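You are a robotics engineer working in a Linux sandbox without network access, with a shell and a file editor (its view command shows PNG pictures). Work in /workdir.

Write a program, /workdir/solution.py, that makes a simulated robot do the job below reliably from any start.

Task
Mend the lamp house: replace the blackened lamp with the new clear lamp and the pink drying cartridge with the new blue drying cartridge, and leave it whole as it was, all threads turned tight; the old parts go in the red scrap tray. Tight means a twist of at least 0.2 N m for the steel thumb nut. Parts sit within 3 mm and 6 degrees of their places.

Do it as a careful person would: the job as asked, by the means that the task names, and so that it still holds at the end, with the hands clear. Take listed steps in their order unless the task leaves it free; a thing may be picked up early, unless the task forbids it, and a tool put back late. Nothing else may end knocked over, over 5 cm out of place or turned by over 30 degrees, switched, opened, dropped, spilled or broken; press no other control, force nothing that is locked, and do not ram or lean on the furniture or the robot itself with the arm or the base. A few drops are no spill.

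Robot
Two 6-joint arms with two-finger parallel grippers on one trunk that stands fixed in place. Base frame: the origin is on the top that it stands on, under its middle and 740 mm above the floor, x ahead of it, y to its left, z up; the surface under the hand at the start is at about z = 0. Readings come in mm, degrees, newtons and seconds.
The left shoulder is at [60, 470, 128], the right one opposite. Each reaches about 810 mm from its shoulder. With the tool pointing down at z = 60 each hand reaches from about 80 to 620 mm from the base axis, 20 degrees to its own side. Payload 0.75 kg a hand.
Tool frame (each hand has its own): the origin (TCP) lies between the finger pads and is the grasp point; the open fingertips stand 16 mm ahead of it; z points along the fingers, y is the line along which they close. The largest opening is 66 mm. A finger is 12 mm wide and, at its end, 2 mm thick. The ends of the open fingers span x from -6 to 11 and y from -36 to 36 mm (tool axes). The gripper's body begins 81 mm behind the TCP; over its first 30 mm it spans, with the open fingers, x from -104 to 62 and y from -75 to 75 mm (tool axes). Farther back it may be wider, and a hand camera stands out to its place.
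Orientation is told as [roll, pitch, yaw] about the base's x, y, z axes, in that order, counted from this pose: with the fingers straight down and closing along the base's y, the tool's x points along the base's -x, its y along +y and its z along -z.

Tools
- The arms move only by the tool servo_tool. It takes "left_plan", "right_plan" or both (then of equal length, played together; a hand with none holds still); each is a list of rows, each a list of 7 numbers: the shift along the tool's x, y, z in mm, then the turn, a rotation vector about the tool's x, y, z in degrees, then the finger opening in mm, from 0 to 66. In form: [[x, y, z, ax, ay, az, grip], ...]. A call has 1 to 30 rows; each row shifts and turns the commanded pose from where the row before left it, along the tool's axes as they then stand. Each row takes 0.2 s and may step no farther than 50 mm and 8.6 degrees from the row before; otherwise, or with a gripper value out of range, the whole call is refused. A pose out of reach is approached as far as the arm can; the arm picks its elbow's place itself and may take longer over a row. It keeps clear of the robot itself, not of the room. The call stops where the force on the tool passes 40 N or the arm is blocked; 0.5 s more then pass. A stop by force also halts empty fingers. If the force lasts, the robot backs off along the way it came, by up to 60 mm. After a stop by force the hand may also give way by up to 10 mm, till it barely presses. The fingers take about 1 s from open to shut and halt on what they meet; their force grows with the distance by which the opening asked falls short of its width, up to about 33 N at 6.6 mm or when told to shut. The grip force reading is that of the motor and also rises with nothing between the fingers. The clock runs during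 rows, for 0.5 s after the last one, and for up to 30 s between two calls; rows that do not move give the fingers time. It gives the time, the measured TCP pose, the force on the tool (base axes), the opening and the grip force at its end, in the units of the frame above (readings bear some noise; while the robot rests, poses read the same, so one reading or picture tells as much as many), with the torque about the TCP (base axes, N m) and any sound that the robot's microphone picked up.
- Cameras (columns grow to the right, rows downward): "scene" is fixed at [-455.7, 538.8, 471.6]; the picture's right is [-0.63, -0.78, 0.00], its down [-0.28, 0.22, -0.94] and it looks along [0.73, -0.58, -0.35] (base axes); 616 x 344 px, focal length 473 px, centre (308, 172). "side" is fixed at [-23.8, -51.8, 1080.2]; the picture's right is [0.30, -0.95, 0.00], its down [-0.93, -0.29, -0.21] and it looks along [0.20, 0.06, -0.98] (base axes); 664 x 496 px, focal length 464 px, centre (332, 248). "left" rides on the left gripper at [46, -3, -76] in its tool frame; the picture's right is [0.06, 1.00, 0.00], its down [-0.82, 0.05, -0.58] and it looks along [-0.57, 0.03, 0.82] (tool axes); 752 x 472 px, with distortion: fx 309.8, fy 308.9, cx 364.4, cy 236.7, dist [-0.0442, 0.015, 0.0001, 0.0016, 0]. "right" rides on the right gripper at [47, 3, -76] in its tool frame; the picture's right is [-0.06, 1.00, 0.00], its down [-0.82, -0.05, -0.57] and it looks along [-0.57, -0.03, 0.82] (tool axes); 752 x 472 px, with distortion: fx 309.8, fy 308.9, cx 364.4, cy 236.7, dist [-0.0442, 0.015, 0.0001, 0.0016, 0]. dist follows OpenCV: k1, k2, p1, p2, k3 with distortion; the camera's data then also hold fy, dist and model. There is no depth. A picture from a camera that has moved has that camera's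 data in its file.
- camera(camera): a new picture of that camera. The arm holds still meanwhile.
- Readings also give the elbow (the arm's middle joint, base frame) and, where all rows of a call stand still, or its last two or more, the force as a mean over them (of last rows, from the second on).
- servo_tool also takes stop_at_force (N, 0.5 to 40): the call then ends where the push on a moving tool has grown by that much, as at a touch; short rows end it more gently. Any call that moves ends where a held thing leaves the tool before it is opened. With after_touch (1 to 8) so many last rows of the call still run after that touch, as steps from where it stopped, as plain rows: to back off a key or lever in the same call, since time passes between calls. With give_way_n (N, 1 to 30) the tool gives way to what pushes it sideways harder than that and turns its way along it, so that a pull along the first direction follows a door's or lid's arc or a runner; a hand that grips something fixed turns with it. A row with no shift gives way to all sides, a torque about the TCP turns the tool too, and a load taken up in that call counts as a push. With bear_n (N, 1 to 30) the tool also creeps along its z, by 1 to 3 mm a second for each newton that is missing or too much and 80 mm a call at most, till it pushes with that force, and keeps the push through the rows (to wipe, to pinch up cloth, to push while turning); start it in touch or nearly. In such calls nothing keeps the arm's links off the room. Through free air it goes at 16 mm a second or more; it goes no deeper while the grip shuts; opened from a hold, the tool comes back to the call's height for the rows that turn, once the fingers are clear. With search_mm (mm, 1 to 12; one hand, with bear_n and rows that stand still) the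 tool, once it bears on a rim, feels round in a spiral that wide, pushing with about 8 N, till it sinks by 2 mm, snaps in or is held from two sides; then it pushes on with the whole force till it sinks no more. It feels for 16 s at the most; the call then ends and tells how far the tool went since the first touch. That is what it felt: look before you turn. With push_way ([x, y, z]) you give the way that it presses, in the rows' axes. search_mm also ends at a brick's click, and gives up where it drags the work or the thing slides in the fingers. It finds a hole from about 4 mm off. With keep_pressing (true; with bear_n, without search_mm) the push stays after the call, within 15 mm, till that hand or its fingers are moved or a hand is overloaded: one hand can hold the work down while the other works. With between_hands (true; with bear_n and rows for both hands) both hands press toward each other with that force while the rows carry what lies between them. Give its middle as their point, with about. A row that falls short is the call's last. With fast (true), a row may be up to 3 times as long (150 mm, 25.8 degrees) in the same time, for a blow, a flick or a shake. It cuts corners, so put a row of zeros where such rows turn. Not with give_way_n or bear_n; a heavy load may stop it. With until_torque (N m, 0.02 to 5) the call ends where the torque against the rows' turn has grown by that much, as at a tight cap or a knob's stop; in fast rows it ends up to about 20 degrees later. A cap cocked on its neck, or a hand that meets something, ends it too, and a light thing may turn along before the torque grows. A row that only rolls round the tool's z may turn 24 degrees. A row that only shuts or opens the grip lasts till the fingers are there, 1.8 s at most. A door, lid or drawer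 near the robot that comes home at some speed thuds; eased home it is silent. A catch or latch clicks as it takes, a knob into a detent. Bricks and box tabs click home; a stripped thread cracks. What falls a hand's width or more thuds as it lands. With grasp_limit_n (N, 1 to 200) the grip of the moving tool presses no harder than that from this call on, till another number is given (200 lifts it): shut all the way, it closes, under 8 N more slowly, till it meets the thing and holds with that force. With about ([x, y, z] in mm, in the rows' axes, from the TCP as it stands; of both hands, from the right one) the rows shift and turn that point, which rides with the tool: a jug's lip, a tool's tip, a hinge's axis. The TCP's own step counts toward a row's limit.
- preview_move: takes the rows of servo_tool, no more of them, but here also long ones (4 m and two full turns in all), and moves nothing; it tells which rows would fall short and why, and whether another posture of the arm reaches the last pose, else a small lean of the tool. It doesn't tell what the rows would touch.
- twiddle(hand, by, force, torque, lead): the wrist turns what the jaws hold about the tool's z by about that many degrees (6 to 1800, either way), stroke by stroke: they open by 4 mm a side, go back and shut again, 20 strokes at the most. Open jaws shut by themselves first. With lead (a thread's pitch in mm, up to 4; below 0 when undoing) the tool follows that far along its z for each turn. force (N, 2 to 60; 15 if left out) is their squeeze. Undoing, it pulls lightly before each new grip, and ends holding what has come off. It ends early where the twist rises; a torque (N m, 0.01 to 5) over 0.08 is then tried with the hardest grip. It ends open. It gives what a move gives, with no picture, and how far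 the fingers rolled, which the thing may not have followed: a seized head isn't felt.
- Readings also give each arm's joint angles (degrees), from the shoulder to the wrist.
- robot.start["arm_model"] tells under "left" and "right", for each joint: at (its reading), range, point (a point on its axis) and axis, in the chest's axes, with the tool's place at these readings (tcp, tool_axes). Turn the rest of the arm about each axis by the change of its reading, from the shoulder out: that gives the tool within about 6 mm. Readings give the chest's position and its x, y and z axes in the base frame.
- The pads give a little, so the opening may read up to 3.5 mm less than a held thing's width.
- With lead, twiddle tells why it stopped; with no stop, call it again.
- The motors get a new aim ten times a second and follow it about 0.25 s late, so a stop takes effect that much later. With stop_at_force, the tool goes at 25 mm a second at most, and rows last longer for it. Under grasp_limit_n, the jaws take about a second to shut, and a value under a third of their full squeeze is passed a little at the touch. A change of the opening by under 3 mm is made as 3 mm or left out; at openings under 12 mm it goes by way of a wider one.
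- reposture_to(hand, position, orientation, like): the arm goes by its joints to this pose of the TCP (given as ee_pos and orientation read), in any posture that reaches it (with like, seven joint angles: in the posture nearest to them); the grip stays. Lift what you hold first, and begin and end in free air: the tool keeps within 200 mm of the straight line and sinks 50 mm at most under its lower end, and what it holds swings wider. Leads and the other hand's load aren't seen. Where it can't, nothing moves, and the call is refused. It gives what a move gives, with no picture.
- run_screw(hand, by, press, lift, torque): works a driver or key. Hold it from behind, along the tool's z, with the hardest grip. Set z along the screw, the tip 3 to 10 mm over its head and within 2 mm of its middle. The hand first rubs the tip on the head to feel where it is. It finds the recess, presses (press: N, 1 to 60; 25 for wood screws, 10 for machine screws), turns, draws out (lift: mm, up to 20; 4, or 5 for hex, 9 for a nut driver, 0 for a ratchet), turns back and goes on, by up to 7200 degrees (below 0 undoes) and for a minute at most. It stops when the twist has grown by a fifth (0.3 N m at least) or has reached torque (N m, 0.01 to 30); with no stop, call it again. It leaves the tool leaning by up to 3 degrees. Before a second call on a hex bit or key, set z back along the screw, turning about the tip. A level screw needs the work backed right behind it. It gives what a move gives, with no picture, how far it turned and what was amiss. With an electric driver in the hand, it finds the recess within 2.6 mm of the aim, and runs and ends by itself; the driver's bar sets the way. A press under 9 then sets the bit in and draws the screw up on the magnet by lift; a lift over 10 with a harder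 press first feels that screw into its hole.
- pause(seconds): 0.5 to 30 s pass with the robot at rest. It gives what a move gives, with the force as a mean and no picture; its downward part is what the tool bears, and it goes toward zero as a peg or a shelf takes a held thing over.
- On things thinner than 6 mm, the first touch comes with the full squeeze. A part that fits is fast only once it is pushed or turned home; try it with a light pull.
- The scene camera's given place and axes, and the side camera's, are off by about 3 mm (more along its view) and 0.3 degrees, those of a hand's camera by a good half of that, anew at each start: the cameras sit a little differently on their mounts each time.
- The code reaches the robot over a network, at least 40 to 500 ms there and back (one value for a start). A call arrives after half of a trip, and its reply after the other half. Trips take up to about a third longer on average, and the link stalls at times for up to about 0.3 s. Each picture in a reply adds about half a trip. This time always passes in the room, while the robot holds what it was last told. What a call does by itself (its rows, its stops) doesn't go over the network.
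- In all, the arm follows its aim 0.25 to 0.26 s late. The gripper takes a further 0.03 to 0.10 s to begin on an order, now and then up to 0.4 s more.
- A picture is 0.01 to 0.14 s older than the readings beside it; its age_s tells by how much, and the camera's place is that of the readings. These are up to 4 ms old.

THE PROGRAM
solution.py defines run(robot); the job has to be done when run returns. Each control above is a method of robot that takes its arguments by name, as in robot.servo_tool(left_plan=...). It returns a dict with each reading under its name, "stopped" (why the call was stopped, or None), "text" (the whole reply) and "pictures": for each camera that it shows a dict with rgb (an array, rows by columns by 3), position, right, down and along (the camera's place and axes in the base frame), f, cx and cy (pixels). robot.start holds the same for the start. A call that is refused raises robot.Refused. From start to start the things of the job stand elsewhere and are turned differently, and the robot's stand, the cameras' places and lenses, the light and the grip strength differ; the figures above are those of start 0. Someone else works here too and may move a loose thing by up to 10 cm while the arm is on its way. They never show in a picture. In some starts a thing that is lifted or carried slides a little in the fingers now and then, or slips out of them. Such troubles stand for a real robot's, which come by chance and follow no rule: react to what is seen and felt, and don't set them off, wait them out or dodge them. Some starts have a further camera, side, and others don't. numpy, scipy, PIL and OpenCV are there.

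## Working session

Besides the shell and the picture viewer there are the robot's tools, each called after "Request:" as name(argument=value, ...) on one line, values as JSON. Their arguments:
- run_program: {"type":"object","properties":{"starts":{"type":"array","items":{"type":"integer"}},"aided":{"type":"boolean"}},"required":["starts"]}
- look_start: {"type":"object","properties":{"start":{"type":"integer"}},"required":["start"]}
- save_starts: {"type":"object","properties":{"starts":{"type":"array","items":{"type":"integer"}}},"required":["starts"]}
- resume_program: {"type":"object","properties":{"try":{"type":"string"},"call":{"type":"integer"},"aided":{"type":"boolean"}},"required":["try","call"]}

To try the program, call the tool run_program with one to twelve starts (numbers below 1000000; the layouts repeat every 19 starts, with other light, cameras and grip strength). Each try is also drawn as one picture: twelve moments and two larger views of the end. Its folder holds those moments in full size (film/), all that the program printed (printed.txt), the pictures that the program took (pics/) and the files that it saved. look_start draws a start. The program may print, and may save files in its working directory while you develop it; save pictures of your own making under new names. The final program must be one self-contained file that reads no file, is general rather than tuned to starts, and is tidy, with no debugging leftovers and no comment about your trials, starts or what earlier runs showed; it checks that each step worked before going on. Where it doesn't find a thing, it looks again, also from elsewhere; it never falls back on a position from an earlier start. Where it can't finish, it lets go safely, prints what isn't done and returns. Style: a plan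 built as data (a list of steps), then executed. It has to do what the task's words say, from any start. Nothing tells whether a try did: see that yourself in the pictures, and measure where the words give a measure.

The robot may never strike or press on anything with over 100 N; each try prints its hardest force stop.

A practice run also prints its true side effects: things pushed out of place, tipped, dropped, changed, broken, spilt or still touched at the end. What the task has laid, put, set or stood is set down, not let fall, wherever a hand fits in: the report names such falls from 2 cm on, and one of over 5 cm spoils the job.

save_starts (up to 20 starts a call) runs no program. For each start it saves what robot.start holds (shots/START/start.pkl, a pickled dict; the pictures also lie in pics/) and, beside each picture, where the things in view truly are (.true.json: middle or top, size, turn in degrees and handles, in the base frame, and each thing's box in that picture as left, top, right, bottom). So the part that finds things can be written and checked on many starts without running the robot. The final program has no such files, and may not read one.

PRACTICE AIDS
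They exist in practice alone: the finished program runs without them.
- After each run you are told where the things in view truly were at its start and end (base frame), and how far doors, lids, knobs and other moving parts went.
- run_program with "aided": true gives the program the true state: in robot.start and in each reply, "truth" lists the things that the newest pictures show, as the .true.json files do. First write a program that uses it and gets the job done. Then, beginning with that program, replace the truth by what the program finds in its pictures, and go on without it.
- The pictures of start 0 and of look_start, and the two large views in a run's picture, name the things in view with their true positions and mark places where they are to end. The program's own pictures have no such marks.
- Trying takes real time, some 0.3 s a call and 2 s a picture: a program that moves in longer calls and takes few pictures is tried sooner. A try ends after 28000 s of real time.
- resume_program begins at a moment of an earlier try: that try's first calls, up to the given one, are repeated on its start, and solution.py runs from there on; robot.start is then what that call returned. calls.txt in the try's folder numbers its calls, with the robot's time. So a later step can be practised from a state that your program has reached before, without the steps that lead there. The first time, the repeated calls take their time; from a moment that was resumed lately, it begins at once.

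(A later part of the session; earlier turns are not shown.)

```bash
cd /workdir && cat src/b_vision.py
```

```text
# ------------------------------------------------------------------ pictures and edge models

# How the colour changes across an edge, from outside to inside, as weights on red, green, blue.
TONES = {"light": (0.33, 0.34, 0.33), "dark": (-0.33, -0.34, -0.33), "green": (-1.0, 1.5, -0.5),
         "cool": (-1.6, 0.0, 1.6), "blue": (-1.0, -0.3, 1.0), "red": (1.0, -1.0, -0.3),
         "brass": (1.0, 0.3, -1.3), "any": (0.33, 0.34, 0.33)}
TONE_NAMES = list(TONES)
TONE_WEIGHTS = np.array(list(TONES.values()), np.float32)
ANY = TONE_NAMES.index("any")
FAR = 90.0

# Bounds on the logarithms of red over green, blue over red, and green, less those of the table.
COLOURS = {"table": ((-0.06, -0.08, -0.75), (0.06, 0.065, 0.3)), "pale": ((-0.14, 0.075, -0.35), (0.03, 0.34, 2)),
           "white": ((-0.14, 0.09, 0.08), (0.03, 0.34, 2)), "grey": ((-0.14, 0.06, -0.75), (0.04, 0.34, 0.7)),
           "dark": ((-0.2, -0.05, -9), (0.2, 0.42, -0.5)), "blue": ((-0.6, 0.38, -9), (0.0, 9, 1)),
           "green": ((-9, -9, -9), (-0.3, 0.75, 1)), "red": ((0.45, -9, -9), (9, -0.25, 1)),
           "dim": ((-0.14, 0.075, -9), (0.03, 0.4, -0.05)),
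           "brass": ((0.03, -9, -1.2), (0.45, -0.17, 1)), "pink": ((0.12, -0.35, -1), (0.5, 0.12, 1))}


class View:
    """A picture with its lens and its camera's pose."""

    def __init__(self, picture):
        self.rgb = np.ascontiguousarray(picture["rgb"][..., :3])
        self.h, self.w = self.rgb.shape[:2]
        self.f = np.array([picture["f"], picture.get("fy") or picture["f"]], float)
        self.c = np.array([picture["cx"], picture["cy"]], float) - 0.5
        dist = picture.get("dist")
        self.dist = np.zeros(5) if dist is None else np.asarray(dist, float)
        axes = np.array([picture["right"], picture["down"], picture["along"]], float).T
        self.T = pose(picture["position"], squared(axes))
        self.smooth = cv2.GaussianBlur(self.rgb.astype(np.float32), (0, 0), 0.7)
        self.hidden = np.zeros((self.h, self.w), np.uint8)
        self.blockers = []

    @property
    def eye(self):
        return self.T[:3, 3]

    def project(self, points):
        q = (np.asarray(points, float) - self.eye) @ self.T[:3, :3]
        depth = np.maximum(q[..., 2], 1e-3)
        x, y = np.clip(q[..., 0] / depth, -3, 3), np.clip(q[..., 1] / depth, -3, 3)
        k1, k2, p1, p2, k3 = self.dist
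        r2 = x * x + y * y
        radial = 1 + r2 * (k1 + r2 * (k2 + r2 * k3))
        bent = np.stack([x * radial + 2 * p1 * x * y + p2 * (r2 + 2 * x * x),
                         y * radial + p1 * (r2 + 2 * y * y) + 2 * p2 * x * y], -1)
        return bent * self.f + self.c

    def rays(self, pixels):
        K = np.array([[self.f[0], 0, self.c[0]], [0, self.f[1], self.c[1]], [0, 0, 1]])
        xy = cv2.undistortPoints(np.asarray(pixels, float).reshape(-1, 1, 2), K, self.dist)[:, 0]
        return unit(np.c_[xy, np.ones(len(xy))] @ self.T[:3, :3].T)

    def on_level(self, pixels, z):
        rays = self.rays(pixels)
        return self.eye + rays * ((z - self.eye[2]) / np.minimum(rays[:, 2], -1e-3))[:, None]

    def shows(self, pixels, margin=2):
        u, v = pixels[..., 0], pixels[..., 1]
        inside = (u >= margin) & (v >= margin) & (u < self.w - 1 - margin) & (v < self.h - 1 - margin)
        col, row = np.clip(u, 0, self.w - 1).astype(int), np.clip(v, 0, self.h - 1).astype(int)
        return inside & (self.hidden[row, col] == 0)

    def sees(self, points):
        """Which points are in the picture, with none of the known bodies in front of them."""
        seen = self.shows(self.project(points))
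        for shape, T in self.blockers:
            if seen.any():
                back = inv(T)
                seen[seen] = ~shape.covers(carry(back, points[seen]), carry(back, self.eye))
        return seen

    def colours(self, pixels):
        pixels = np.asarray(pixels, np.float32)
        grid = pixels.reshape(-1, pixels.shape[-2], 2) if pixels.ndim > 2 else pixels[None]
        found = cv2.remap(self.smooth, grid[..., 0], grid[..., 1], cv2.INTER_LINEAR,
                          borderMode=cv2.BORDER_REPLICATE)
        return found.reshape(pixels.shape[:-1] + (3,))

    def outline(self, points):
        """Mask of the convex outline of some points."""
        mask = np.zeros((self.h, self.w), np.uint8)
        hull = cv2.convexHull(np.round(self.project(points)).astype(np.int32))
        return cv2.fillConvexPoly(mask, hull, 1)

    def hide(self, points, grow=3):
        self.hidden |= cv2.dilate(self.outline(points), np.ones((2 * grow + 1,) * 2, np.uint8))

    @cached_property
    def classes(self):
        """For each named colour, how well each pixel has it, judged against the colour of the table."""
        r, g, b = np.log(self.smooth + 4).transpose(2, 0, 1)
        tint = np.stack([r - g, b - r, g], -1)
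        pixels = np.mgrid[0:self.w:7, 0:self.h:7].reshape(2, -1).T
        near = (np.abs(self.on_level(pixels, 0)[:, :2]) < 550).all(1)
        u, w, light = (some := tint[pixels[:, 1], pixels[:, 0]]).T
        some = some[near & (np.abs(u) < 0.2) & (w > -0.38) & (light > 4.5)]
        if len(some):
            alike = (np.abs(some[::6, None] - some) < (0.02, 0.03, 0.12)).all(-1).sum(1)
            tint = tint - some[::6][np.argmax(alike * np.exp(-some[::6, 1] / 0.08))]
        maps = {name: np.clip((np.minimum(tint - low, high - tint) / (0.04, 0.04, 0.15)).min(-1) + 0.5, 0, 1)
                for name, (low, high) in COLOURS.items()}
        return dict(maps, ground=np.maximum(maps["table"], maps["red"]))


class Shape:
    """The edges of a thing in its own frame, and the solids that may hide them."""

    KINDS = ("fixed", "rims", "rods", "boxes", "blocks", "drums", "glasses")

    def __init__(self, step=2.5):
        self.step = step
        for name in self.KINDS:
            setattr(self, name, [])

    def __add__(self, other):
        both = Shape(self.step)
        for name in self.KINDS:
            setattr(both, name, getattr(self, name) + getattr(other, name))
        return both

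    def moved(self, by):
        x, y, z = by = np.asarray(by, float)
        new = Shape(self.step)
        new.fixed = [rows + np.r_[by, np.zeros(7)] for rows in self.fixed]
        new.rims = [(centre + by, *rest) for centre, *rest in self.rims]
        for name in ("rods", "drums", "glasses"):
            setattr(new, name, [(a + x, b + y, c + z, d + z, *rest) for a, b, c, d, *rest in getattr(self, name)])
        for name in ("boxes", "blocks"):
            setattr(new, name, [(low + by, high + by, *rest) for low, high, *rest in getattr(self, name)])
        return new

    def distance(self, points):
        """How far points are from the solids, up to FAR; below 0 inside."""
        drums = self.drums + self.glasses
        bounds = np.array(self.blocks + [((x - r, y - r, z0), (x + r, y + r, z1)) for x, y, z0, z1, r in drums])
        near = ((points > bounds.min((0, 1)) - FAR) & (points < bounds.max((0, 1)) + FAR)).all(-1)
        p, result = points[near], np.full(points.shape[:-1], FAR)
        parts = [np.abs(p - (low + high) / 2) - (high - low) / 2 for low, high in self.blocks]
        parts += [np.c_[np.hypot(p[:, 0] - x, p[:, 1] - y) - r, np.abs(p[:, 2] - (z0 + z1) / 2) - (z1 - z0) / 2]
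                  for x, y, z0, z1, r in drums]
        result[near] = np.min([np.linalg.norm(np.maximum(d, 0), axis=1) + np.minimum(d.max(1), 0) for d in parts], 0)
        return np.minimum(result, FAR)

    def _rows(self, points, along, out, tone):
        points = np.asarray(points, float)
        fill = np.ones((len(points), 1))
        return np.c_[points, fill * along, fill * out, fill * TONE_NAMES.index(tone)]

    def _line(self, a, b, out, tone):
        a, b = np.asarray(a, float), np.asarray(b, float)
        n = max(2, int(np.linalg.norm(b - a) / self.step))
        return self._rows(a + np.outer((np.arange(n) + 0.5) / n, b - a), unit(b - a), np.asarray(out, float), tone)

    def line(self, a, b, out, tone):
        self.fixed.append(self._line(a, b, out, tone))
        return self

    def _spokes(self, radius):
        n = max(14, int(2 * np.pi * radius / self.step * 1.5))
        t = np.arange(n) * 2 * np.pi / n
        return np.c_[np.cos(t), np.sin(t), 0 * t]

    def ring(self, x, y, z, radius, tone):
        """The border of a level disc."""
        out = self._spokes(radius)
        self.fixed.append(self._rows((x, y, z) + radius * out, np.cross(Z, out), out, tone))
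        return self

    def rim(self, x, y, z, radius, way, tone, band=False):
        """The outline of a cylinder's upper (way 1) or lower (-1) end; with band, a line round its flank."""
        self.rims.append((np.array([x, y, z], float), radius, way, tone, band))
        return self

    def rod(self, x, y, z0, z1, radius, tone=None, clear=False):
        """An upright cylinder; with a tone, its two flanks are edges; a clear one hides nothing."""
        if tone:
            self.rods.append((x, y, z0, z1, radius, tone))
        (self.glasses if clear else self.drums).append((x, y, z0, z1, radius))
        return self

    def box(self, low, high, tone=None, fillet=0.0, solid=True):
        """A box; with a tone, its silhouette is an edge."""
        low, high = np.asarray(low, float), np.asarray(high, float)
        if tone:
            self.boxes.append((low, high, tone, fillet))
        if solid:
            self.blocks.append((low + 0.6 * fillet, high - 0.6 * fillet))
        return self

    def _silhouettes(self, eye):
        for centre, radius, way, tone, band in self.rims:
            spokes = self._spokes(radius)
            points = centre + radius * spokes
            sight = unit(eye - points)
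            flank, end = (sight * spokes).sum(1), sight[:, 2] * way
            keep = flank > 0.15 if band else flank * end < 0
            out = Z * way + spokes * (0 if band else 1)
            yield self._rows(points[keep], np.cross(Z, spokes[keep]), out[keep], tone)
        for x, y, z0, z1, radius, tone in self.rods:
            away = np.array([eye[0] - x, eye[1] - y, 0.0])
            distance = np.linalg.norm(away)
            if distance > 1.2 * radius:
                for side in (-1, 1):
                    out = turn(Z * side * np.degrees(np.arccos(radius / distance))) @ away / distance
                    yield self._line((x, y, z0) + radius * out, (x, y, z1) + radius * out, out, tone)
        for low, high, tone, fillet in self.boxes:
            middle, half = (low + high) / 2, (high - low) / 2
            for i, j, k in ((0, 1, 2), (1, 2, 0), (2, 0, 1)):
                for a, b in ((1, 1), (1, -1), (-1, 1), (-1, -1)):
                    na, nb, along = np.eye(3)[j] * a, np.eye(3)[k] * b, np.eye(3)[i]
                    centre = middle + na * (half[j] - fillet) + nb * (half[k] - fillet)
                    da, db = (eye - centre) @ na - fillet, (eye - centre) @ nb - fillet
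                    if da * db < 0:
                        out = unit(na * abs(db) + nb * abs(da))
                        reach = along * (half[i] - fillet - 1)
                        yield self._line(centre + fillet * out - reach, centre + fillet * out + reach, out, tone)

    def covers(self, points, eye):
        way = eye - points
        start = points + unit(way) * 1.2
        way = np.where(np.abs(way) < 1e-6, 1e-6, way)
        covered = np.zeros(len(points), bool)
        for low, high in self.blocks:
            a, b = (low + 0.25 - start) / way, (high - 0.25 - start) / way
            covered |= np.maximum(np.minimum(a, b).max(1), 0) < np.minimum(np.maximum(a, b).min(1), 1)
        for x, y, z0, z1, radius in self.drums:
            off = start[:, :2] - (x, y)
            a, b = (way[:, :2] ** 2).sum(1), (off * way[:, :2]).sum(1)
            root = np.sqrt(np.maximum(b * b - a * ((off ** 2).sum(1) - (radius - 0.25) ** 2), 0))
            s, t = (z0 + 0.25 - start[:, 2]) / way[:, 2], (z1 - 0.25 - start[:, 2]) / way[:, 2]
            enter = np.maximum(np.maximum((-b - root) / a, np.minimum(s, t)), 0)
            covered |= enter < np.minimum(np.minimum((-b + root) / a, np.maximum(s, t)), 1)
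        return covered

    def edges(self, view, T):
        """Edge points that the view should show: own coordinates, pixels, outward normals, tones."""
        eye = carry(inv(T), view.eye)
        rows = np.vstack(self.fixed + list(self._silhouettes(eye)) + [np.zeros((0, 10))])
        rows = rows[~self.covers(rows[:, :3], eye)]
        at = view.project(carry(T, rows[:, :3]))
        along = view.project(carry(T, rows[:, :3] + 0.2 * rows[:, 3:6])) - at
        out = view.project(carry(T, rows[:, :3] + 0.2 * rows[:, 6:9])) - at
        normal = unit(along) @ [[0, 1], [-1, 0]]
        normal *= np.where((normal * out).sum(1) < 0, -1, 1)[:, None]
        keep = view.sees(carry(T, rows[:, :3]))
        return rows[keep, :3], at[keep], normal[keep], rows[keep, 9].astype(int)


def edge_strength(view, at, normal, tones, offsets):
    """Contrast of the expected kind, at offsets along each edge's normal."""
    spots = at[:, None] + normal[:, None] * np.asarray(offsets, float)[None, :, None]
    inner, outer = view.colours(spots - normal[:, None]), view.colours(spots + normal[:, None])
    strength = np.einsum("nkc,nc->nk", inner - outer, TONE_WEIGHTS[tones])
    strength[tones == ANY] = np.abs(strength[tones == ANY])
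    return strength * view.shows(spots, 1)


def nearest_edges(view, at, normal, tones, reach):
    """Offset along the normal to the best edge in reach, and that edge's strength."""
    offsets = np.arange(-reach - 0.5, reach + 0.75, 0.5)
    strength = edge_strength(view, at, normal, tones, offsets)
    left, mid, right = strength[:, :-2], strength[:, 1:-1], strength[:, 2:]
    peaks = np.where((mid >= left) & (mid > right), np.maximum(mid, 0), 0)
    best = np.argmax(np.sqrt(peaks) * np.exp(-0.5 * (offsets[1:-1] / reach) ** 2), 1)
    each = np.arange(len(at))
    a, b, c = left[each, best], mid[each, best], right[each, best]
    fine = np.clip(0.25 * (a - c) / np.minimum(a - 2 * b + c, -1e-6), -0.25, 0.25)
    return offsets[1:-1][best] + fine, peaks[each, best]


def nudged(T, step):
    return T @ pose(step[:3], turn(step[3:]))


class Fit:
    """A pose, the share of its edges that the pictures bear out, and their number."""

    def __init__(self, T, share=0.0, count=0, doubt=None):
        self.T, self.share, self.count, self.doubt = T, share, count, doubt


def fit_shape(views, shape, guess, sigma, reaches=(6, 4, 3, 2, 2), start=None):
    """Pull a shape onto the pictures' edges; sigma is the doubt about the guess in its own axes."""
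    T = guess if start is None else start
    prior = np.diag(1 / np.square(np.asarray(sigma, float)))
    fit = Fit(T)
    for reach in reaches:
        found = []
        for view in views:
            points, at, normal, tones = shape.edges(view, T)
            if len(points):
                offset, strength = nearest_edges(view, at, normal, tones, reach)
                found.append((view, points, at + normal * offset[:, None], normal, strength))
        if not found:
            return Fit(T)
        strength = np.concatenate([f[4] for f in found])
        trust = np.clip((strength - 4) / 16, 0, 1)

        def misses(S):
            return np.concatenate([((v.project(carry(S, p)) - goal) * n).sum(1) for v, p, goal, n, _ in found])

        miss = misses(T)
        slopes = np.stack([(misses(nudged(T, 0.01 * e)) - miss) / 0.01 for e in np.eye(6)], 1)
        off = inv(guess) @ T
        off = np.r_[off[:3, 3], turn_of(off[:3, :3])]
        step = np.zeros(6)
        for scale in reach * np.array([0.8, 0.5, 0.35, 0.3]):
            weight = trust / (1 + ((miss + slopes @ step) / scale) ** 2) ** 2 / (0.8 * reach)
            normal_matrix = slopes.T @ (slopes * weight[:, None]) + prior
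            step = -np.linalg.solve(normal_matrix, slopes.T @ (weight * miss) + prior @ off)
        T = nudged(T, step)
        good = (np.abs(miss + slopes @ step) < 1.2) & (strength > 7)
        fit = Fit(T, float(good.mean()), int(good.sum()), np.linalg.inv(normal_matrix))
    return fit


def best_shifts(view, shape, T, reach, count=3):
    """The shifts in the picture, up to reach pixels, under which the shape's edges match best."""
    _, at, normal, tones = shape.edges(view, T)
    size = 2 * reach + 1
    score = np.zeros((size, size), np.float32)
    soft = cv2.GaussianBlur(view.smooth, (0, 0), 1.2)
    slopes = {}
    for tone in set(tones):
        level = soft @ TONE_WEIGHTS[tone]
        slopes[tone] = [np.pad(cv2.Sobel(level, cv2.CV_32F, *d) * (view.hidden == 0) / 4, reach)
                        for d in ((1, 0), (0, 1))]
    for (u, v), n, tone in zip(np.round(at).astype(int), normal.astype(np.float32), tones):
        du, dv = (s[v:v + size, u:u + size] for s in slopes[tone])
        across, along = -(du * n[0] + dv * n[1]), np.abs(du * n[1] - dv * n[0])
        score += np.clip((np.abs(across) if tone == ANY else across) - along, 0, 14)
    shifts = []
    for _ in range(count):
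        v, u = np.unravel_index(np.argmax(score), score.shape)
        shifts.append(np.array([u - reach, v - reach], float))
        cv2.circle(score, (int(u), int(v)), 6, -1, -1)
    return (at.mean(0) if len(at) else view.c), shifts


def seek_shape(view, shape, guess, sigma, reach, level=False):
    """Fit a shape that may lie up to reach pixels from where it is expected."""
    middle, shifts = best_shifts(view, shape, guess, reach)
    fits = []
    for shift in shifts:
        if level:
            a, b = view.on_level([middle, middle + shift], guess[2, 3])
            start = shifted(guess, b - a)
        else:
            a, b = view.rays([middle, middle + shift])
            start = pose(view.eye, swing(a, b)) @ pose(-view.eye) @ guess
        fits.append(fit_shape([view], shape, guess, sigma, (9, 7, 5, 4, 3, 2, 2), start))
    return max(fits, key=lambda fit: fit.count * fit.share)


class Patches:
    """Coloured spots on a thing and on the table round it, for finding it anywhere in a picture."""

    UNKNOWN = 0.4

    def __init__(self):
        self.groups = {}

    def add(self, group, points, normals):
        """A group is named by its colour, and by a further word if that colour has several."""
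        rows = np.c_[points, np.broadcast_to(unit(normals), np.shape(points))]
        self.groups[group] = np.vstack([self.groups.get(group, np.zeros((0, 6))), rows])
        return self

    def face(self, group, xs, ys, zs, normal):
        return self.add(group, np.array(list(product(xs, ys, zs)), float), normal)

    def barrel(self, group, radius, zs):
        for angle in range(0, 360, 45):
            out = turn(Z * angle)[0]
            self.add(group, [0.8 * radius * out + Z * z for z in zs], out)
        return self

    def disc(self, group, radius, z, way=1, x=0.0):
        return self.add(group, [(x, 0, z) + radius * turn(Z * angle)[0] for angle in range(0, 360, 72)], Z * way)

    def resting(self, rest, spots, margin, ground):
        """The same, laid on the table in the given way, with spots of table round the given outline."""
        new = Patches()
        for group, rows in self.groups.items():
            new.add(group, carry(rest, rows[:, :3]), rows[:, 3:] @ rest[:3, :3].T)
        low, high = carry(rest, spots).min(0), carry(rest, spots).max(0)
        xs, ys = (np.linspace(low[i], high[i], 7)[1::2] for i in (0, 1))
        for way, edge in ((-1, low - margin), (1, high + margin)):
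            new.face(ground, xs, edge[1:2], [0], Y * way * high[2] + Z * margin)
            new.face(ground, edge[:1], ys, [0], X * way * high[2] + Z * margin)
        return new

    def evidence(self, view, places, careful):
        """How strongly a picture speaks for the thing being at each of the places (x, y, yaw)."""
        cos, sin = np.cos(np.radians(places[:, 2:])), np.sin(np.radians(places[:, 2:]))

        def turned(v):
            return np.stack([cos * v[:, 0] - sin * v[:, 1], sin * v[:, 0] + cos * v[:, 1], 0 * cos + v[:, 2]], -1)

        total = np.zeros(len(places))
        for group, rows in self.groups.items():
            points = turned(rows[:, :3]) + places[:, None] * (1, 1, 0)
            facing = np.clip((turned(rows[:, 3:]) * unit(view.eye - points)).sum(-1) - 0.1, 0, 0.4)
            at = view.project(points)
            seen = view.sees(points) if careful else view.shows(at)
            col, row = np.clip(np.round(at), 0, (view.w - 1, view.h - 1)).astype(int).transpose(2, 0, 1)
            match = np.where(seen, view.classes[group.split()[0]][row, col], self.UNKNOWN)
            mean = ((match * facing).sum(1) + 0.02 * self.UNKNOWN) / (facing.sum(1) + 0.02)
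            total += np.log((mean + 0.06) / (self.UNKNOWN + 0.06))
        return total / len(self.groups)

    def search(self, views, cell, yaws, allowed):
        """The best place (x, y, yaw) and the evidence for it; the first group's colour gives the seeds."""
        def rate(places, careful):
            return sum(np.maximum(self.evidence(view, places, careful), -0.25) for view in views)

        group, rows = next(iter(self.groups.items()))
        anchors = rows[np.linspace(0, len(rows) - 1, 3).astype(int), :3]
        seeds = [np.zeros((0, 3))]
        for view, anchor in product(views, anchors):
            pixels = np.argwhere((view.classes[group.split()[0]] > 0.5) & (view.hidden == 0))[:, ::-1]
            if len(pixels):
                spots = view.on_level(pixels[::1 + len(pixels) // 8000], anchor[2])
                spots = np.unique(np.round(spots / (cell, cell, 0.1)), axis=0) * (cell, cell, 0.1)
                spots = spots[view.sees(spots) & (np.abs(spots) < 800).all(1)]
                seeds += [(spots - turn(Z * yaw) @ anchor) * (1, 1, 0) + Z * yaw for yaw in yaws]
        seeds = np.unique(np.round(np.vstack(seeds) / (cell, cell, 1)), axis=0) * (cell, cell, 1)
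        seeds = seeds[allowed(seeds[:, :2])]
        if not len(seeds):
            return None, 0.0
        scores = np.concatenate([rate(chunk, False) for chunk in np.array_split(seeds, 1 + len(seeds) // 4000)])
        places = seeds[np.argsort(-scores)[:300]]
        random, spread = np.random.default_rng(0), np.array([cell, cell, yaws[1] - yaws[0]]) * 0.6
        for shrink in (1.0, 0.7, 0.45, 0.25):
            places = places[np.argsort(-rate(places, True))[:10]]
            places = np.vstack([places, (places + random.normal(size=(24, 1, 3)) * spread * shrink).reshape(-1, 3)])
            places = places[allowed(places[:, :2])]
        scores = rate(places, True)
        return places[scores > scores.max() - 0.02][0], float(scores.max())
```

```bash
cd /workdir && cat src/d_things.py src/f_eyes.py
```

```text
# ------------------------------------------------------------------ the things

class Thing:
    """Something that stands free, or is carried by a host: the lamp house or a hand."""

    GROUND = "table"

    def __init__(self, name, shape, patches, low, high, rests=(np.eye(4),), cell=10, yaws=range(0, 180, 10)):
        self.name, self.shape, self.rests, self.cell, self.yaws = name, shape, rests, cell, yaws
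        self.low, self.high = np.array(low, float), np.array(high, float)
        self.corners = np.array(list(product(*zip(low, high))), float)
        self.hull = np.array(list(product(*(np.linspace(a, b, 2 + int((b - a) / 28)) for a, b in zip(low, high)))))
        self.patches = [patches.resting(rest, self.corners, 1.2 * cell + 2, self.GROUND) for rest in rests]
        self.host, self.local, self.floor, self.grasp = None, None, 0.0, None
        self.near, self.not_at = None, []

    @property
    def T(self):
        return self.local if self.host is None else self.host.T @ self.local

    @property
    def known(self):
        return self.local is not None and (not isinstance(self.host, Thing) or self.host.known)

    @property
    def middle(self):
        return carry(self.T, (self.low + self.high) / 2)

    def put(self, local, host=None):
        self.host, self.local = host, local

    def resting(self):
        """The number of the way in which it rests, and its place (x, y, yaw) on the table."""
        way = int(np.argmin([abs(rest[2, 2] - self.T[2, 2]) for rest in self.rests]))
        rest = self.rests[way]
        if abs(rest[2, 2]) < 0.5:
            return way, np.r_[self.middle[:2], heading(self.T[:3, 2])]
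        level = self.T @ inv(rest)
        return way, np.r_[level[:2, 3], heading(level[:3, 0])]


class Grasp:
    """The tool's pose in a part's frame, the part's width there, and how far the jaws open for it."""

    AWKWARD = 3

    def __init__(self, T, width, play, cost=0.0):
        self.T, self.width, self.opening, self.cost = T, width, width + play, cost


class Part(Thing):
    """A round part with its origin at its lower end, gripped from above, aslant or by its ends."""

    GROUND = "ground"
    SPINS = range(0, 360, 15)

    def __init__(self, name, shape, patches, length, width, widest, middle):
        radius, self.stands = (width + widest) / 4, length < width
        lying = pose(Z * radius, turn(Y * 90) @ turn(Z * 180)) @ pose((0, 0, -length / 2))
        super().__init__(name, shape, patches, (-widest / 2, -widest / 2, 0), (widest / 2, widest / 2, length),
                         (np.eye(4), lying), 5, range(0, 360, 20))
        self.grasps = [Grasp(pose((1.5, 0, length + 6.5), DOWN), width, 10)] if self.stands else []
        slants = {38: 0.2, 46: 0, 55: 0.3, 66: 0.6, 90: 0.6, 115: 3, 132: 3}
        for slant, roll, lean, along in product(slants, (0, 180), (0, -20, 20), (0, -10, 9)):
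            sin, cos = np.sin(np.radians(slant)), abs(np.cos(np.radians(slant)))
            beyond = min(10, (radius - 2.5 - 5.5 * cos - (width / 2 + 4) * np.sin(np.radians(abs(lean)))) / sin)
            if beyond > 2 and (not along or (slant >= 66 and not self.stands)):
                held = pose(Z * (middle + along), turn(Z * lean) @ turn(Y * slant) @ DOWN @ turn(Z * roll))
                cost = slants[slant] + 0.7 * (roll == 0) + Grasp.AWKWARD * (bool(lean) + bool(along))
                self.grasps.append(Grasp(held @ pose((-3, 0, beyond - 16)), width, 9, cost))
        for roll, lean in product((90, -90), (0, -25, 25)):
            held = pose(Z * length / 2, turn(Z * lean) @ turn(Y * 90) @ DOWN @ turn(Z * roll))
            self.grasps.append(Grasp(held @ pose((-3, 0, min(radius - 4, 8) - 16)), length, 9, 4 + abs(lean) / 25))


class Hood(Thing):
    SPINS = (0,)
    stands = True
    grasps = [Grasp(flat(0, 0, yaw) @ pose((2, 0, 88), DOWN), 10, 16) for yaw in (0, 180)]


STUDS = (-48.0, 48.0)
HOOD_SEAT, LAMP_SEAT, CARTRIDGE_SEAT = pose((0, 0, 30)), pose((-18, 0, 30.5)), pose((20.8, 0, 29.8))
NUT_SEATS = [pose((x, 0, 96)) for x in STUDS]
TRAY_FLOOR = 4.0
SPUN = {spin: flat(0, 0, spin) for spin in Part.SPINS}
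LEAFLET_REST = pose((0, -97, 1), turn(X * -28.4))


@lru_cache(maxsize=None)
def bare_house():
    """How the lamp house looks without its hood."""
    patches = Patches().face("grey", (-78, -39, 0, 39, 78), (-43, -25, 25, 43), [30], Z)
    return Thing("lamp house", Shape(), patches, (-85, -50, 0), (85, 50, 30)).patches


def make_house():
    shape = Shape().box((-85, -50, 0), (85, 50, 30), "cool", 5).box((45, -60, 5), (70, -50, 25))
    shape.box((-70, 50, 5), (-45, 60, 25))
    x = LAMP_SEAT[0, 3]
    shape.rod(x, 0, 30, 41.5, 14.5).ring(x, 0, 41.5, 14.5, "light").ring(x, 0, 41.5, 8.3, "dark")
    x = CARTRIDGE_SEAT[0, 3]
    shape.rod(x, 0, 30, 43.5, 14, "dark").rim(x, 0, 43.5, 14, 1, "dark").rim(x, 0, 30, 14, -1, "dark")
    for x in STUDS:
        shape = shape + Shape(1.5).rod(x, 0, 30, 93, 4.8, "any").rod(x, 0, 93, 104, 3, "any").ring(x, 0, 105, 2.3, "any")
    patches = Patches().face("green", (-12, -4, 4, 12), [0], [117], Z)
    patches.face("dark top", (-26, 0, 26), (-21, 21), [96], Z).face("dark top", (-60, 60), (-24, 24), [96], Z)
    for way in (-1, 1):
        patches.face("green", (-10, 0, 10), [5 * way], [108], Y * way)
        patches.face("dark side", (-58, -40, 40, 58), [29 * way], (38, 62, 88), Y * way)
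        patches.face("dark side", [65 * way], (-20, 0, 20), (38, 62, 88), X * way)
        patches.face("grey", (-78, -40, 0, 40, 78), [42 * way], [30], Z + Y * 3 * way)
        patches.face("grey", [77 * way], (-25, 0, 25), [30], Z + X * 3 * way)
    return Thing("lamp house", shape, patches, (-85, -50, 0), (85, 50, 96), cell=8)


def make_hood():
    shape = Shape().box((-65, -29, 0), (65, 29, 66), "dark").box((-17, -5, 64), (17, 5, 90), "green", 2)
    patches = Patches().face("green", (-12, -4, 4, 12), [0], [87], Z)
    patches.face("dark", (-60, -26, 0, 26, 60), (-23, 23), [66], Z)
    for way in (-1, 1):
        shape.ring(48 * way, 0, 66, 3.5, "any")
        patches.face("dark", (-58, -40, 40, 58), [29 * way], (8, 32, 58), Y * way)
        patches.face("dark", [65 * way], (-20, 0, 20), (8, 32, 58), X * way)
    return Hood("hood", shape, patches, (-65, -29, 0), (65, 29, 66), cell=8)


def make_nut(name):
    shape = Shape(1.5).rod(0, 0, 0, 17, 12.7, "any").rim(0, 0, 0, 12.7, -1, "any")
    shape.ring(0, 0, 17, 12.7, "light").ring(0, 0, 17, 3.4, "dark")
    patches = Patches().disc("pale", 8, 17).disc("pale", 8, 0, -1).barrel("grey", 12.7, (5, 12))
    return Part(name, shape, patches, 17, 25.4, 25.4, 10)


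def make_lamp(name, clear):
    shape = Shape(1.5).rod(0, 0, 1, 11.2, 7.85, "brass").rim(0, 0, 0.2, 7.2, -1, "brass")
    shape.rod(0, 0, 11.2, 19.2, 14.8, "any").rim(0, 0, 11.2, 14.8, -1, "any").ring(0, 0, 19.2, 14.8, "any")
    tone = "any" if clear else "dark"
    shape.rod(0, 0, 19.2, 51, 14, tone, clear).rim(0, 0, 51, 14, 1, tone)
    shape.rod(0, 0, 51, 56, 9, None, clear).rim(0, 0, 56, 9, 1, tone)
    if clear:
        shape.rod(0, 0, 25, 45, 7.5, "any").ring(0, 0, 45, 7.5, "any")
    colour = "grey" if clear else "dark"
    patches = Patches().barrel("brass", 7.65, (2, 5, 8)).disc("brass", 4, 0, -1)
    patches.barrel(colour, 13.1, (24, 31, 38, 45, 51)).disc(colour, 6, 56)
    return Part(name, shape, patches, 56, 28, 30, 35)


def make_cartridge(name, colour, tone):
    shape = Shape(1.5).rod(0, 0, 0, 6.3, 9.8, "light").rim(0, 0, 0.5, 9.3, -1, "light").rim(0, 0, 6.3, 9.8, -1, tone, True)
    shape.rod(0, 0, 6.3, 42, 8.8, tone).rod(0, 0, 42, 48, 10, tone).rim(0, 0, 48, 10, 1, tone)
    patches = Patches().barrel(colour, 9, (11, 20, 29, 38, 45)).disc(colour, 6, 48)
    patches.barrel("grey", 9.8, (1, 3)).disc("grey", 5, 0, -1)
    return Part(name, shape, patches, 48, 19.6, 20, 29)


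def make_holder():
    shape = Shape().box((-100.5, -24, 0), (100.5, 24, 19))
    for way in (-1, 1):
        shape.line((-98, 24 * way, 19), (98, 24 * way, 19), Y * way, "light")
        shape.line((100.5 * way, -21, 19), (100.5 * way, 21, 19), X * way, "light")
    for x, radius in ((-77.7, 8.66), (-25.9, 10.65), (25.9, 8.66), (77.7, 10.65)):
        shape.ring(x, 0, 19, radius, "dark")
    patches = Patches().face("white", (-95, -52, 0, 52, 95), (-18, 0, 18), [19], Z)
    patches.face("dim", (-77.7, -25.9, 25.9, 77.7), (-2, 2), [19], Z)
    return Thing("holder", shape, patches, (-100.5, -24, 0), (100.5, 24, 19), cell=8)


def make_tray():
    shape = Shape().box((-85, -55, 0), (85, 55, 2)).box((-85, -55, 0), (85, 55, 30), "red", 4, solid=False)
    for way in (-1, 1):
        shape.box((-85, 53.5 * way - 1.5, 0), (85, 53.5 * way + 1.5, 30))
        shape.box((83.5 * way - 1.5, -55, 0), (83.5 * way + 1.5, 55, 30))
    patches = Patches().face("red", (-77, -40, 0, 40, 77), (-47, 0, 47), [28], Z)
    return Thing("tray", shape, patches, (-85, -55, 0), (85, 55, 30))


def make_leaflet():
    """The leaning board, in a frame with z up its face."""
    shape = Shape(6).box((-212, 0, 0), (212, 5, 302)).box((-170, 0, 0), (170, 90, 210)).box((-170, 0, 0), (170, 170, 110))
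    for way in (-1, 1):
        shape.line((210 * way, 0, 0), (210 * way, 0, 300), X * way, "any")
        shape.line((-210, 0, 150 + 150 * way), (210, 0, 150 + 150 * way), Z * way, "cool" if way < 0 else "any")
    patches = Patches().face("dark", (-45, -20, 0), [0], [88], -Y).face("dark", (85, 125, 165), [0], (55, 85), -Y)
    patches.face("dark", [160], [0], [215], -Y)
    patches.face("pale", (-190, -130, -70, 35, 120, 190), [0], [8], -Y).face("pale", (-170, -80, 20), [0], [240], -Y)
    patches.face("pale", (-198, 200), [0], (60, 110, 160, 230), -Y).face("pale", (-80, 30), [0], [130], -Y)
    return Thing("leaflet", shape, patches, (-210, 0, 0), (210, 0, 30), (LEAFLET_REST,), 18, range(0, 360, 8))


def robot_bodies():
    """The mast between the arms and the feet of the arms."""
    feet = Shape().rod(0, 0, 0, 45, 50).box((-34, -32, 0), (36, 32, 88))
    for y in (-470, 470):
        feet.rod(60, y, 0, 20, 108).rod(60, y, 0, 150, 70).box((-155, y - 50, 0), (0, y + 50, 60))
    return [(feet, np.eye(4)), (Shape().rod(0, 0, 0, 900, 26), pose((3, 0, 71), turn(Y * -18)))]


# ------------------------------------------------------------------ finding the things and calibrating the arms

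class Eyes:
    """Keeps the room's model true to the pictures."""

    ERRORS = np.array([1.5, 1.5, 1.5, 3, 3, 3, 0.4, 0.4])

    def __init__(self, robot, room):
        self.robot, self.room = robot, room
        self.cameras = [name for name in robot.start["pictures"] if name not in ("left", "right")]
        self.sightings, self.priors = [], {}

    def fixed_views(self):
        return [View(self.robot.camera(camera=name)["pictures"][name]) for name in self.cameras]

    def travel(self, arm, goal):
        """Send the other arm home and take this one to a pose."""
        for mover, T in [(other, other.home) for other in self.room.arms if other is not arm] + [(arm, goal)]:
            if gap(mover.T, T)[0] > (1 if mover is arm else 50) or (mover is arm and gap(mover.T, T)[1] > 1):
                mover.follow(self.room.route(mover, T), 32)

    def wake(self):
        """Raise the hands over all that stands on the table, and let the cameras find their fingers."""
        for arm in self.room.arms:
            arm.grip = 66.0
            arm.go(shifted(arm.T, Z * max(arm.home[2, 3] - arm.T[2, 3], 1)), 30)
            inward = -np.sign(arm.home[1, 3])
            for yaw in (0, 40, 80):
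                arm.go(pose(arm.home[:3, 3], turn(Z * yaw * inward) @ DOWN), 30)
                if arm.find_fingers():
                    break

    def sight(self, arm, view, landmark, reach):
        """Note where a hand's picture shows a landmark, whatever the arm's readings say."""
        self.room.prepare([view], landmark)
        view.blockers = [] if reach > 30 else view.blockers
        fit = seek_shape(view, self.room.whole(landmark), landmark.T, (15, 15, 15, 4, 4, 4), reach)
        log("sight", arm.side, landmark.name, fit, landmark.T)
        if fit.share < 0.55 or fit.count < 50:
            return False
        weight = np.linalg.cholesky(np.linalg.inv(2 * fit.doubt + np.diag(np.square([0.5] * 3 + [0.15] * 3)))).T
        self.sightings.append((arm, arm.q, landmark, inv(arm.T) @ fit.T, weight))
        self.priors.setdefault(landmark, (flat(*landmark.resting()[1]), np.array([40, 40, 6])))
        return True

    def calibrate(self):
        """Fit the errors of the joints and the places of the landmarks to all sightings."""
        arms, marks = self.room.arms, list(self.priors)

        def unpack(x):
            return (dict(zip(arms, x[:16].reshape(2, 8) * self.ERRORS)),
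                    {mark: self.priors[mark][0] @ flat(*(self.priors[mark][1] * own))
                     for mark, own in zip(marks, x[16:].reshape(-1, 3))})

        def misses(x):
            errors, places = unpack(x)
            rows = [x]
            for arm, q, mark, seen, weight in self.sightings:
                off = inv(arm.kin.forward(arm.kin.bent(q, errors[arm])) @ seen) @ places[mark]
                miss = weight @ np.r_[off[:3, 3], turn_of(off[:3, :3])]
                rows.append(miss / (1 + miss @ miss / 40) ** 0.25)
            return np.concatenate(rows)

        errors, places = unpack(least_squares(misses, np.zeros(16 + 3 * len(marks)), max_nfev=30).x)
        for arm in arms:
            arm.errors = errors[arm]
        for mark in marks:
            mark.put(places[mark])
        log("errors", errors[arms[0]], errors[arms[1]])

    def overview(self):
        """Pictures from high above with both hands, placed by what they show of the tray and the house."""
        room, shots = self.room, []
        for arm in room.arms:
            side = np.sign(arm.home[1, 3])
            for x, y, yaw, tilt in ((250, 260, -110, 0), (300, 150, -170, -10), (330, 170, -60, 10), (180, 280, -140, 5)):
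                outward = heading(np.array([x, y * side, 0]) - arm.kin.shoulder)
                T = pose((x, y * side, 335), turn(turn(Z * outward) @ Y * -tilt) @ turn(Z * yaw * side) @ DOWN)
                self.travel(arm, T)
                view = arm.look()
                shots.append((arm, arm.q, view))
                for mark in (room.tray, room.house):
                    before = mark.local
                    settled = any(a is arm for a, *_ in self.sightings)
                    if not (settled and mark.known and self.sight(arm, view, mark, 25)):
                        if not (room.search(mark, [view], *([mark.middle, 120] if mark.known else [])) and self.sight(arm, view, mark, 12)):
                            mark.put(before)
                    if self.sightings:
                        self.calibrate()
                        view.T = arm.T @ arm.mount
        for arm, q, view in shots:
            view.T = arm.kin.forward(arm.kin.bent(q, arm.errors)) @ arm.mount
        return [view for _, _, view in shots]

    def survey(self):
        """Find the six things that stand on the table."""
        room, views = self.room, self.fixed_views()
        if any(view.T[2, 2] < -0.6 for view in views):
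            for thing in room.things[:6]:
                if room.search(thing, views) and thing in (room.tray, room.house, room.holder):
                    self.priors[thing] = (flat(*thing.resting()[1]), np.array([4, 4, 1]))
        if not all(thing.known for thing in room.things[:4]):
            views += self.overview()
            for thing in room.things[:6]:
                if thing not in self.priors:
                    room.search(thing, views)
        for thing in (room.house, room.tray):
            if not thing.known:
                raise Hitch(f"the {thing.name} is not to be seen")

    def tune(self, arm):
        """Look at the nearest landmarks from the postures that tell most about the arm's errors."""
        room = self.room
        marks = sorted((m for m in (room.house, room.holder, room.tray) if m.known),
                       key=lambda m: np.linalg.norm(m.middle - arm.kin.shoulder) - 150 * (m is room.house) + 60 * (m is room.tray))
        choices = []
        for mark in marks[:2]:
            for T, q in zip(*room.vantages(arm, mark.T[:3, 3] + Z * 0.6 * mark.high[2], 135)):
                back = inv(mark.T)
                offs = [back @ arm.kin.forward(arm.kin.bent(q, 0.1 * e)) @ inv(T) @ mark.T for e in np.diag(self.ERRORS)]
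                slopes = np.array([np.r_[off[:3, 3], 2 * turn_of(off[:3, :3])] for off in offs]) * 10
                choices.append((mark, T, q, slopes @ slopes.T))
        known, seen = np.eye(8), 0
        for _ in range(9):
            if seen == 5 or not choices:
                break
            gains = [np.linalg.slogdet(known + gain)[1] - np.abs(q - arm.posture).max() / 250
                     + 6 * (seen == 0) * (mark is marks[0]) + 30 * (seen == 0) * -T[2, 2] for mark, T, q, gain in choices]
            mark, T, _, gain = choices.pop(int(np.argmax(gains)))
            self.travel(arm, T)
            view = arm.look()
            if self.sight(arm, view, mark, (60, 35, 22)[min(seen, 2)]):
                self.calibrate()
                known, seen = known + gain, seen + 1
        if seen < 3:
            raise Hitch(f"the {arm.side} hand does not see its landmarks")

    def refresh(self):
        """Check with the fixed cameras that the loose things are still where they were."""
        room, views = self.room, self.fixed_views()
        for thing in room.things:
            if thing.host is None and thing.known and not thing.floor:
                evidence = room.evidence(thing, views)
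                if evidence.max() < 0.2 and evidence.min() < -0.15:
                    log("moved", thing.name, evidence)
                    room.search(thing, views, thing.middle, 140)

    def hunt(self, thing, near=None):
        """Find a thing that is not where it was: with the fixed cameras, then with the hands from many places."""
        room, views = self.room, self.fixed_views()
        near = np.array([200.0, 0, 0]) if near is None else near * (1, 1, 0)
        if any(view.T[2, 2] < -0.6 for view in views) and room.search(thing, views, near, 200):
            return
        targets = [np.array([x, y, 0.0]) for x, y in product((-120, 110, 300, 480), (-260, -90, 90, 260))]
        for target in [near] + sorted(targets, key=lambda p: np.linalg.norm(p - near)):
            for arm in sorted(room.arms, key=lambda a: np.linalg.norm(a.kin.shoulder - target)):
                poses, postures = room.vantages(arm, target, 210)
                if len(poses) and not room.carried_by(arm):
                    arm.grip = 66.0
                    self.travel(arm, poses[np.argmin(np.abs(postures - arm.posture).max(1) + 500 * poses[:, 2, 2])])
                    if room.search(thing, [arm.look()], target, 260):
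                        return
                    break
        if not room.search(thing, views):
            raise Hitch(f"the {thing.name} is not to be seen")

    def check(self, arm, thing, reach=14, view=None):
        """Measure a thing's pose with the hand's camera. If it has gone, find it and start over."""
        view = view or arm.look()
        before = thing.T
        if not self.room.refit(thing, view, reach):
            if not (self.room.search(thing, [view], thing.middle, 140) and self.room.refit(thing, view)):
                thing.put(before)
                if isinstance(thing, Part):
                    thing.not_at = thing.not_at[-1:] + [thing.middle[:2]]
                    thing.near, thing.local = thing.middle, None
                raise Hitch(f"the {thing.name} is not where it was")
        far, angle = gap(before, thing.T)
        if far > 22 or angle > 22:
            raise Hitch(f"the {thing.name} has moved")
        return view

    def in_hand(self, arm, part):
        """Measure how a part sits between the fingers."""
        if arm.width < part.grasp.width - 7:
            raise Hitch(f"the {part.name} has slipped out")
        view = arm.look()
        sigma = np.abs(np.array([(2.5, 0.4, 2.5), (0.6, 2.5, 0.6)]) @ part.local[:3, :3]).ravel()
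        fit = seek_shape(view, part.shape, part.T, sigma, 12)
        log("in hand", part.name, fit, part.T)
        if fit.share < 0.5:
            fit = max(fit, seek_shape(view, part.shape, part.T, 4 * sigma, 45), key=lambda f: f.share)
            log("in hand again", part.name, fit, part.T)
        if fit.share > 0.5:
            part.put(inv(arm.T) @ fit.T, arm)
        return view
```

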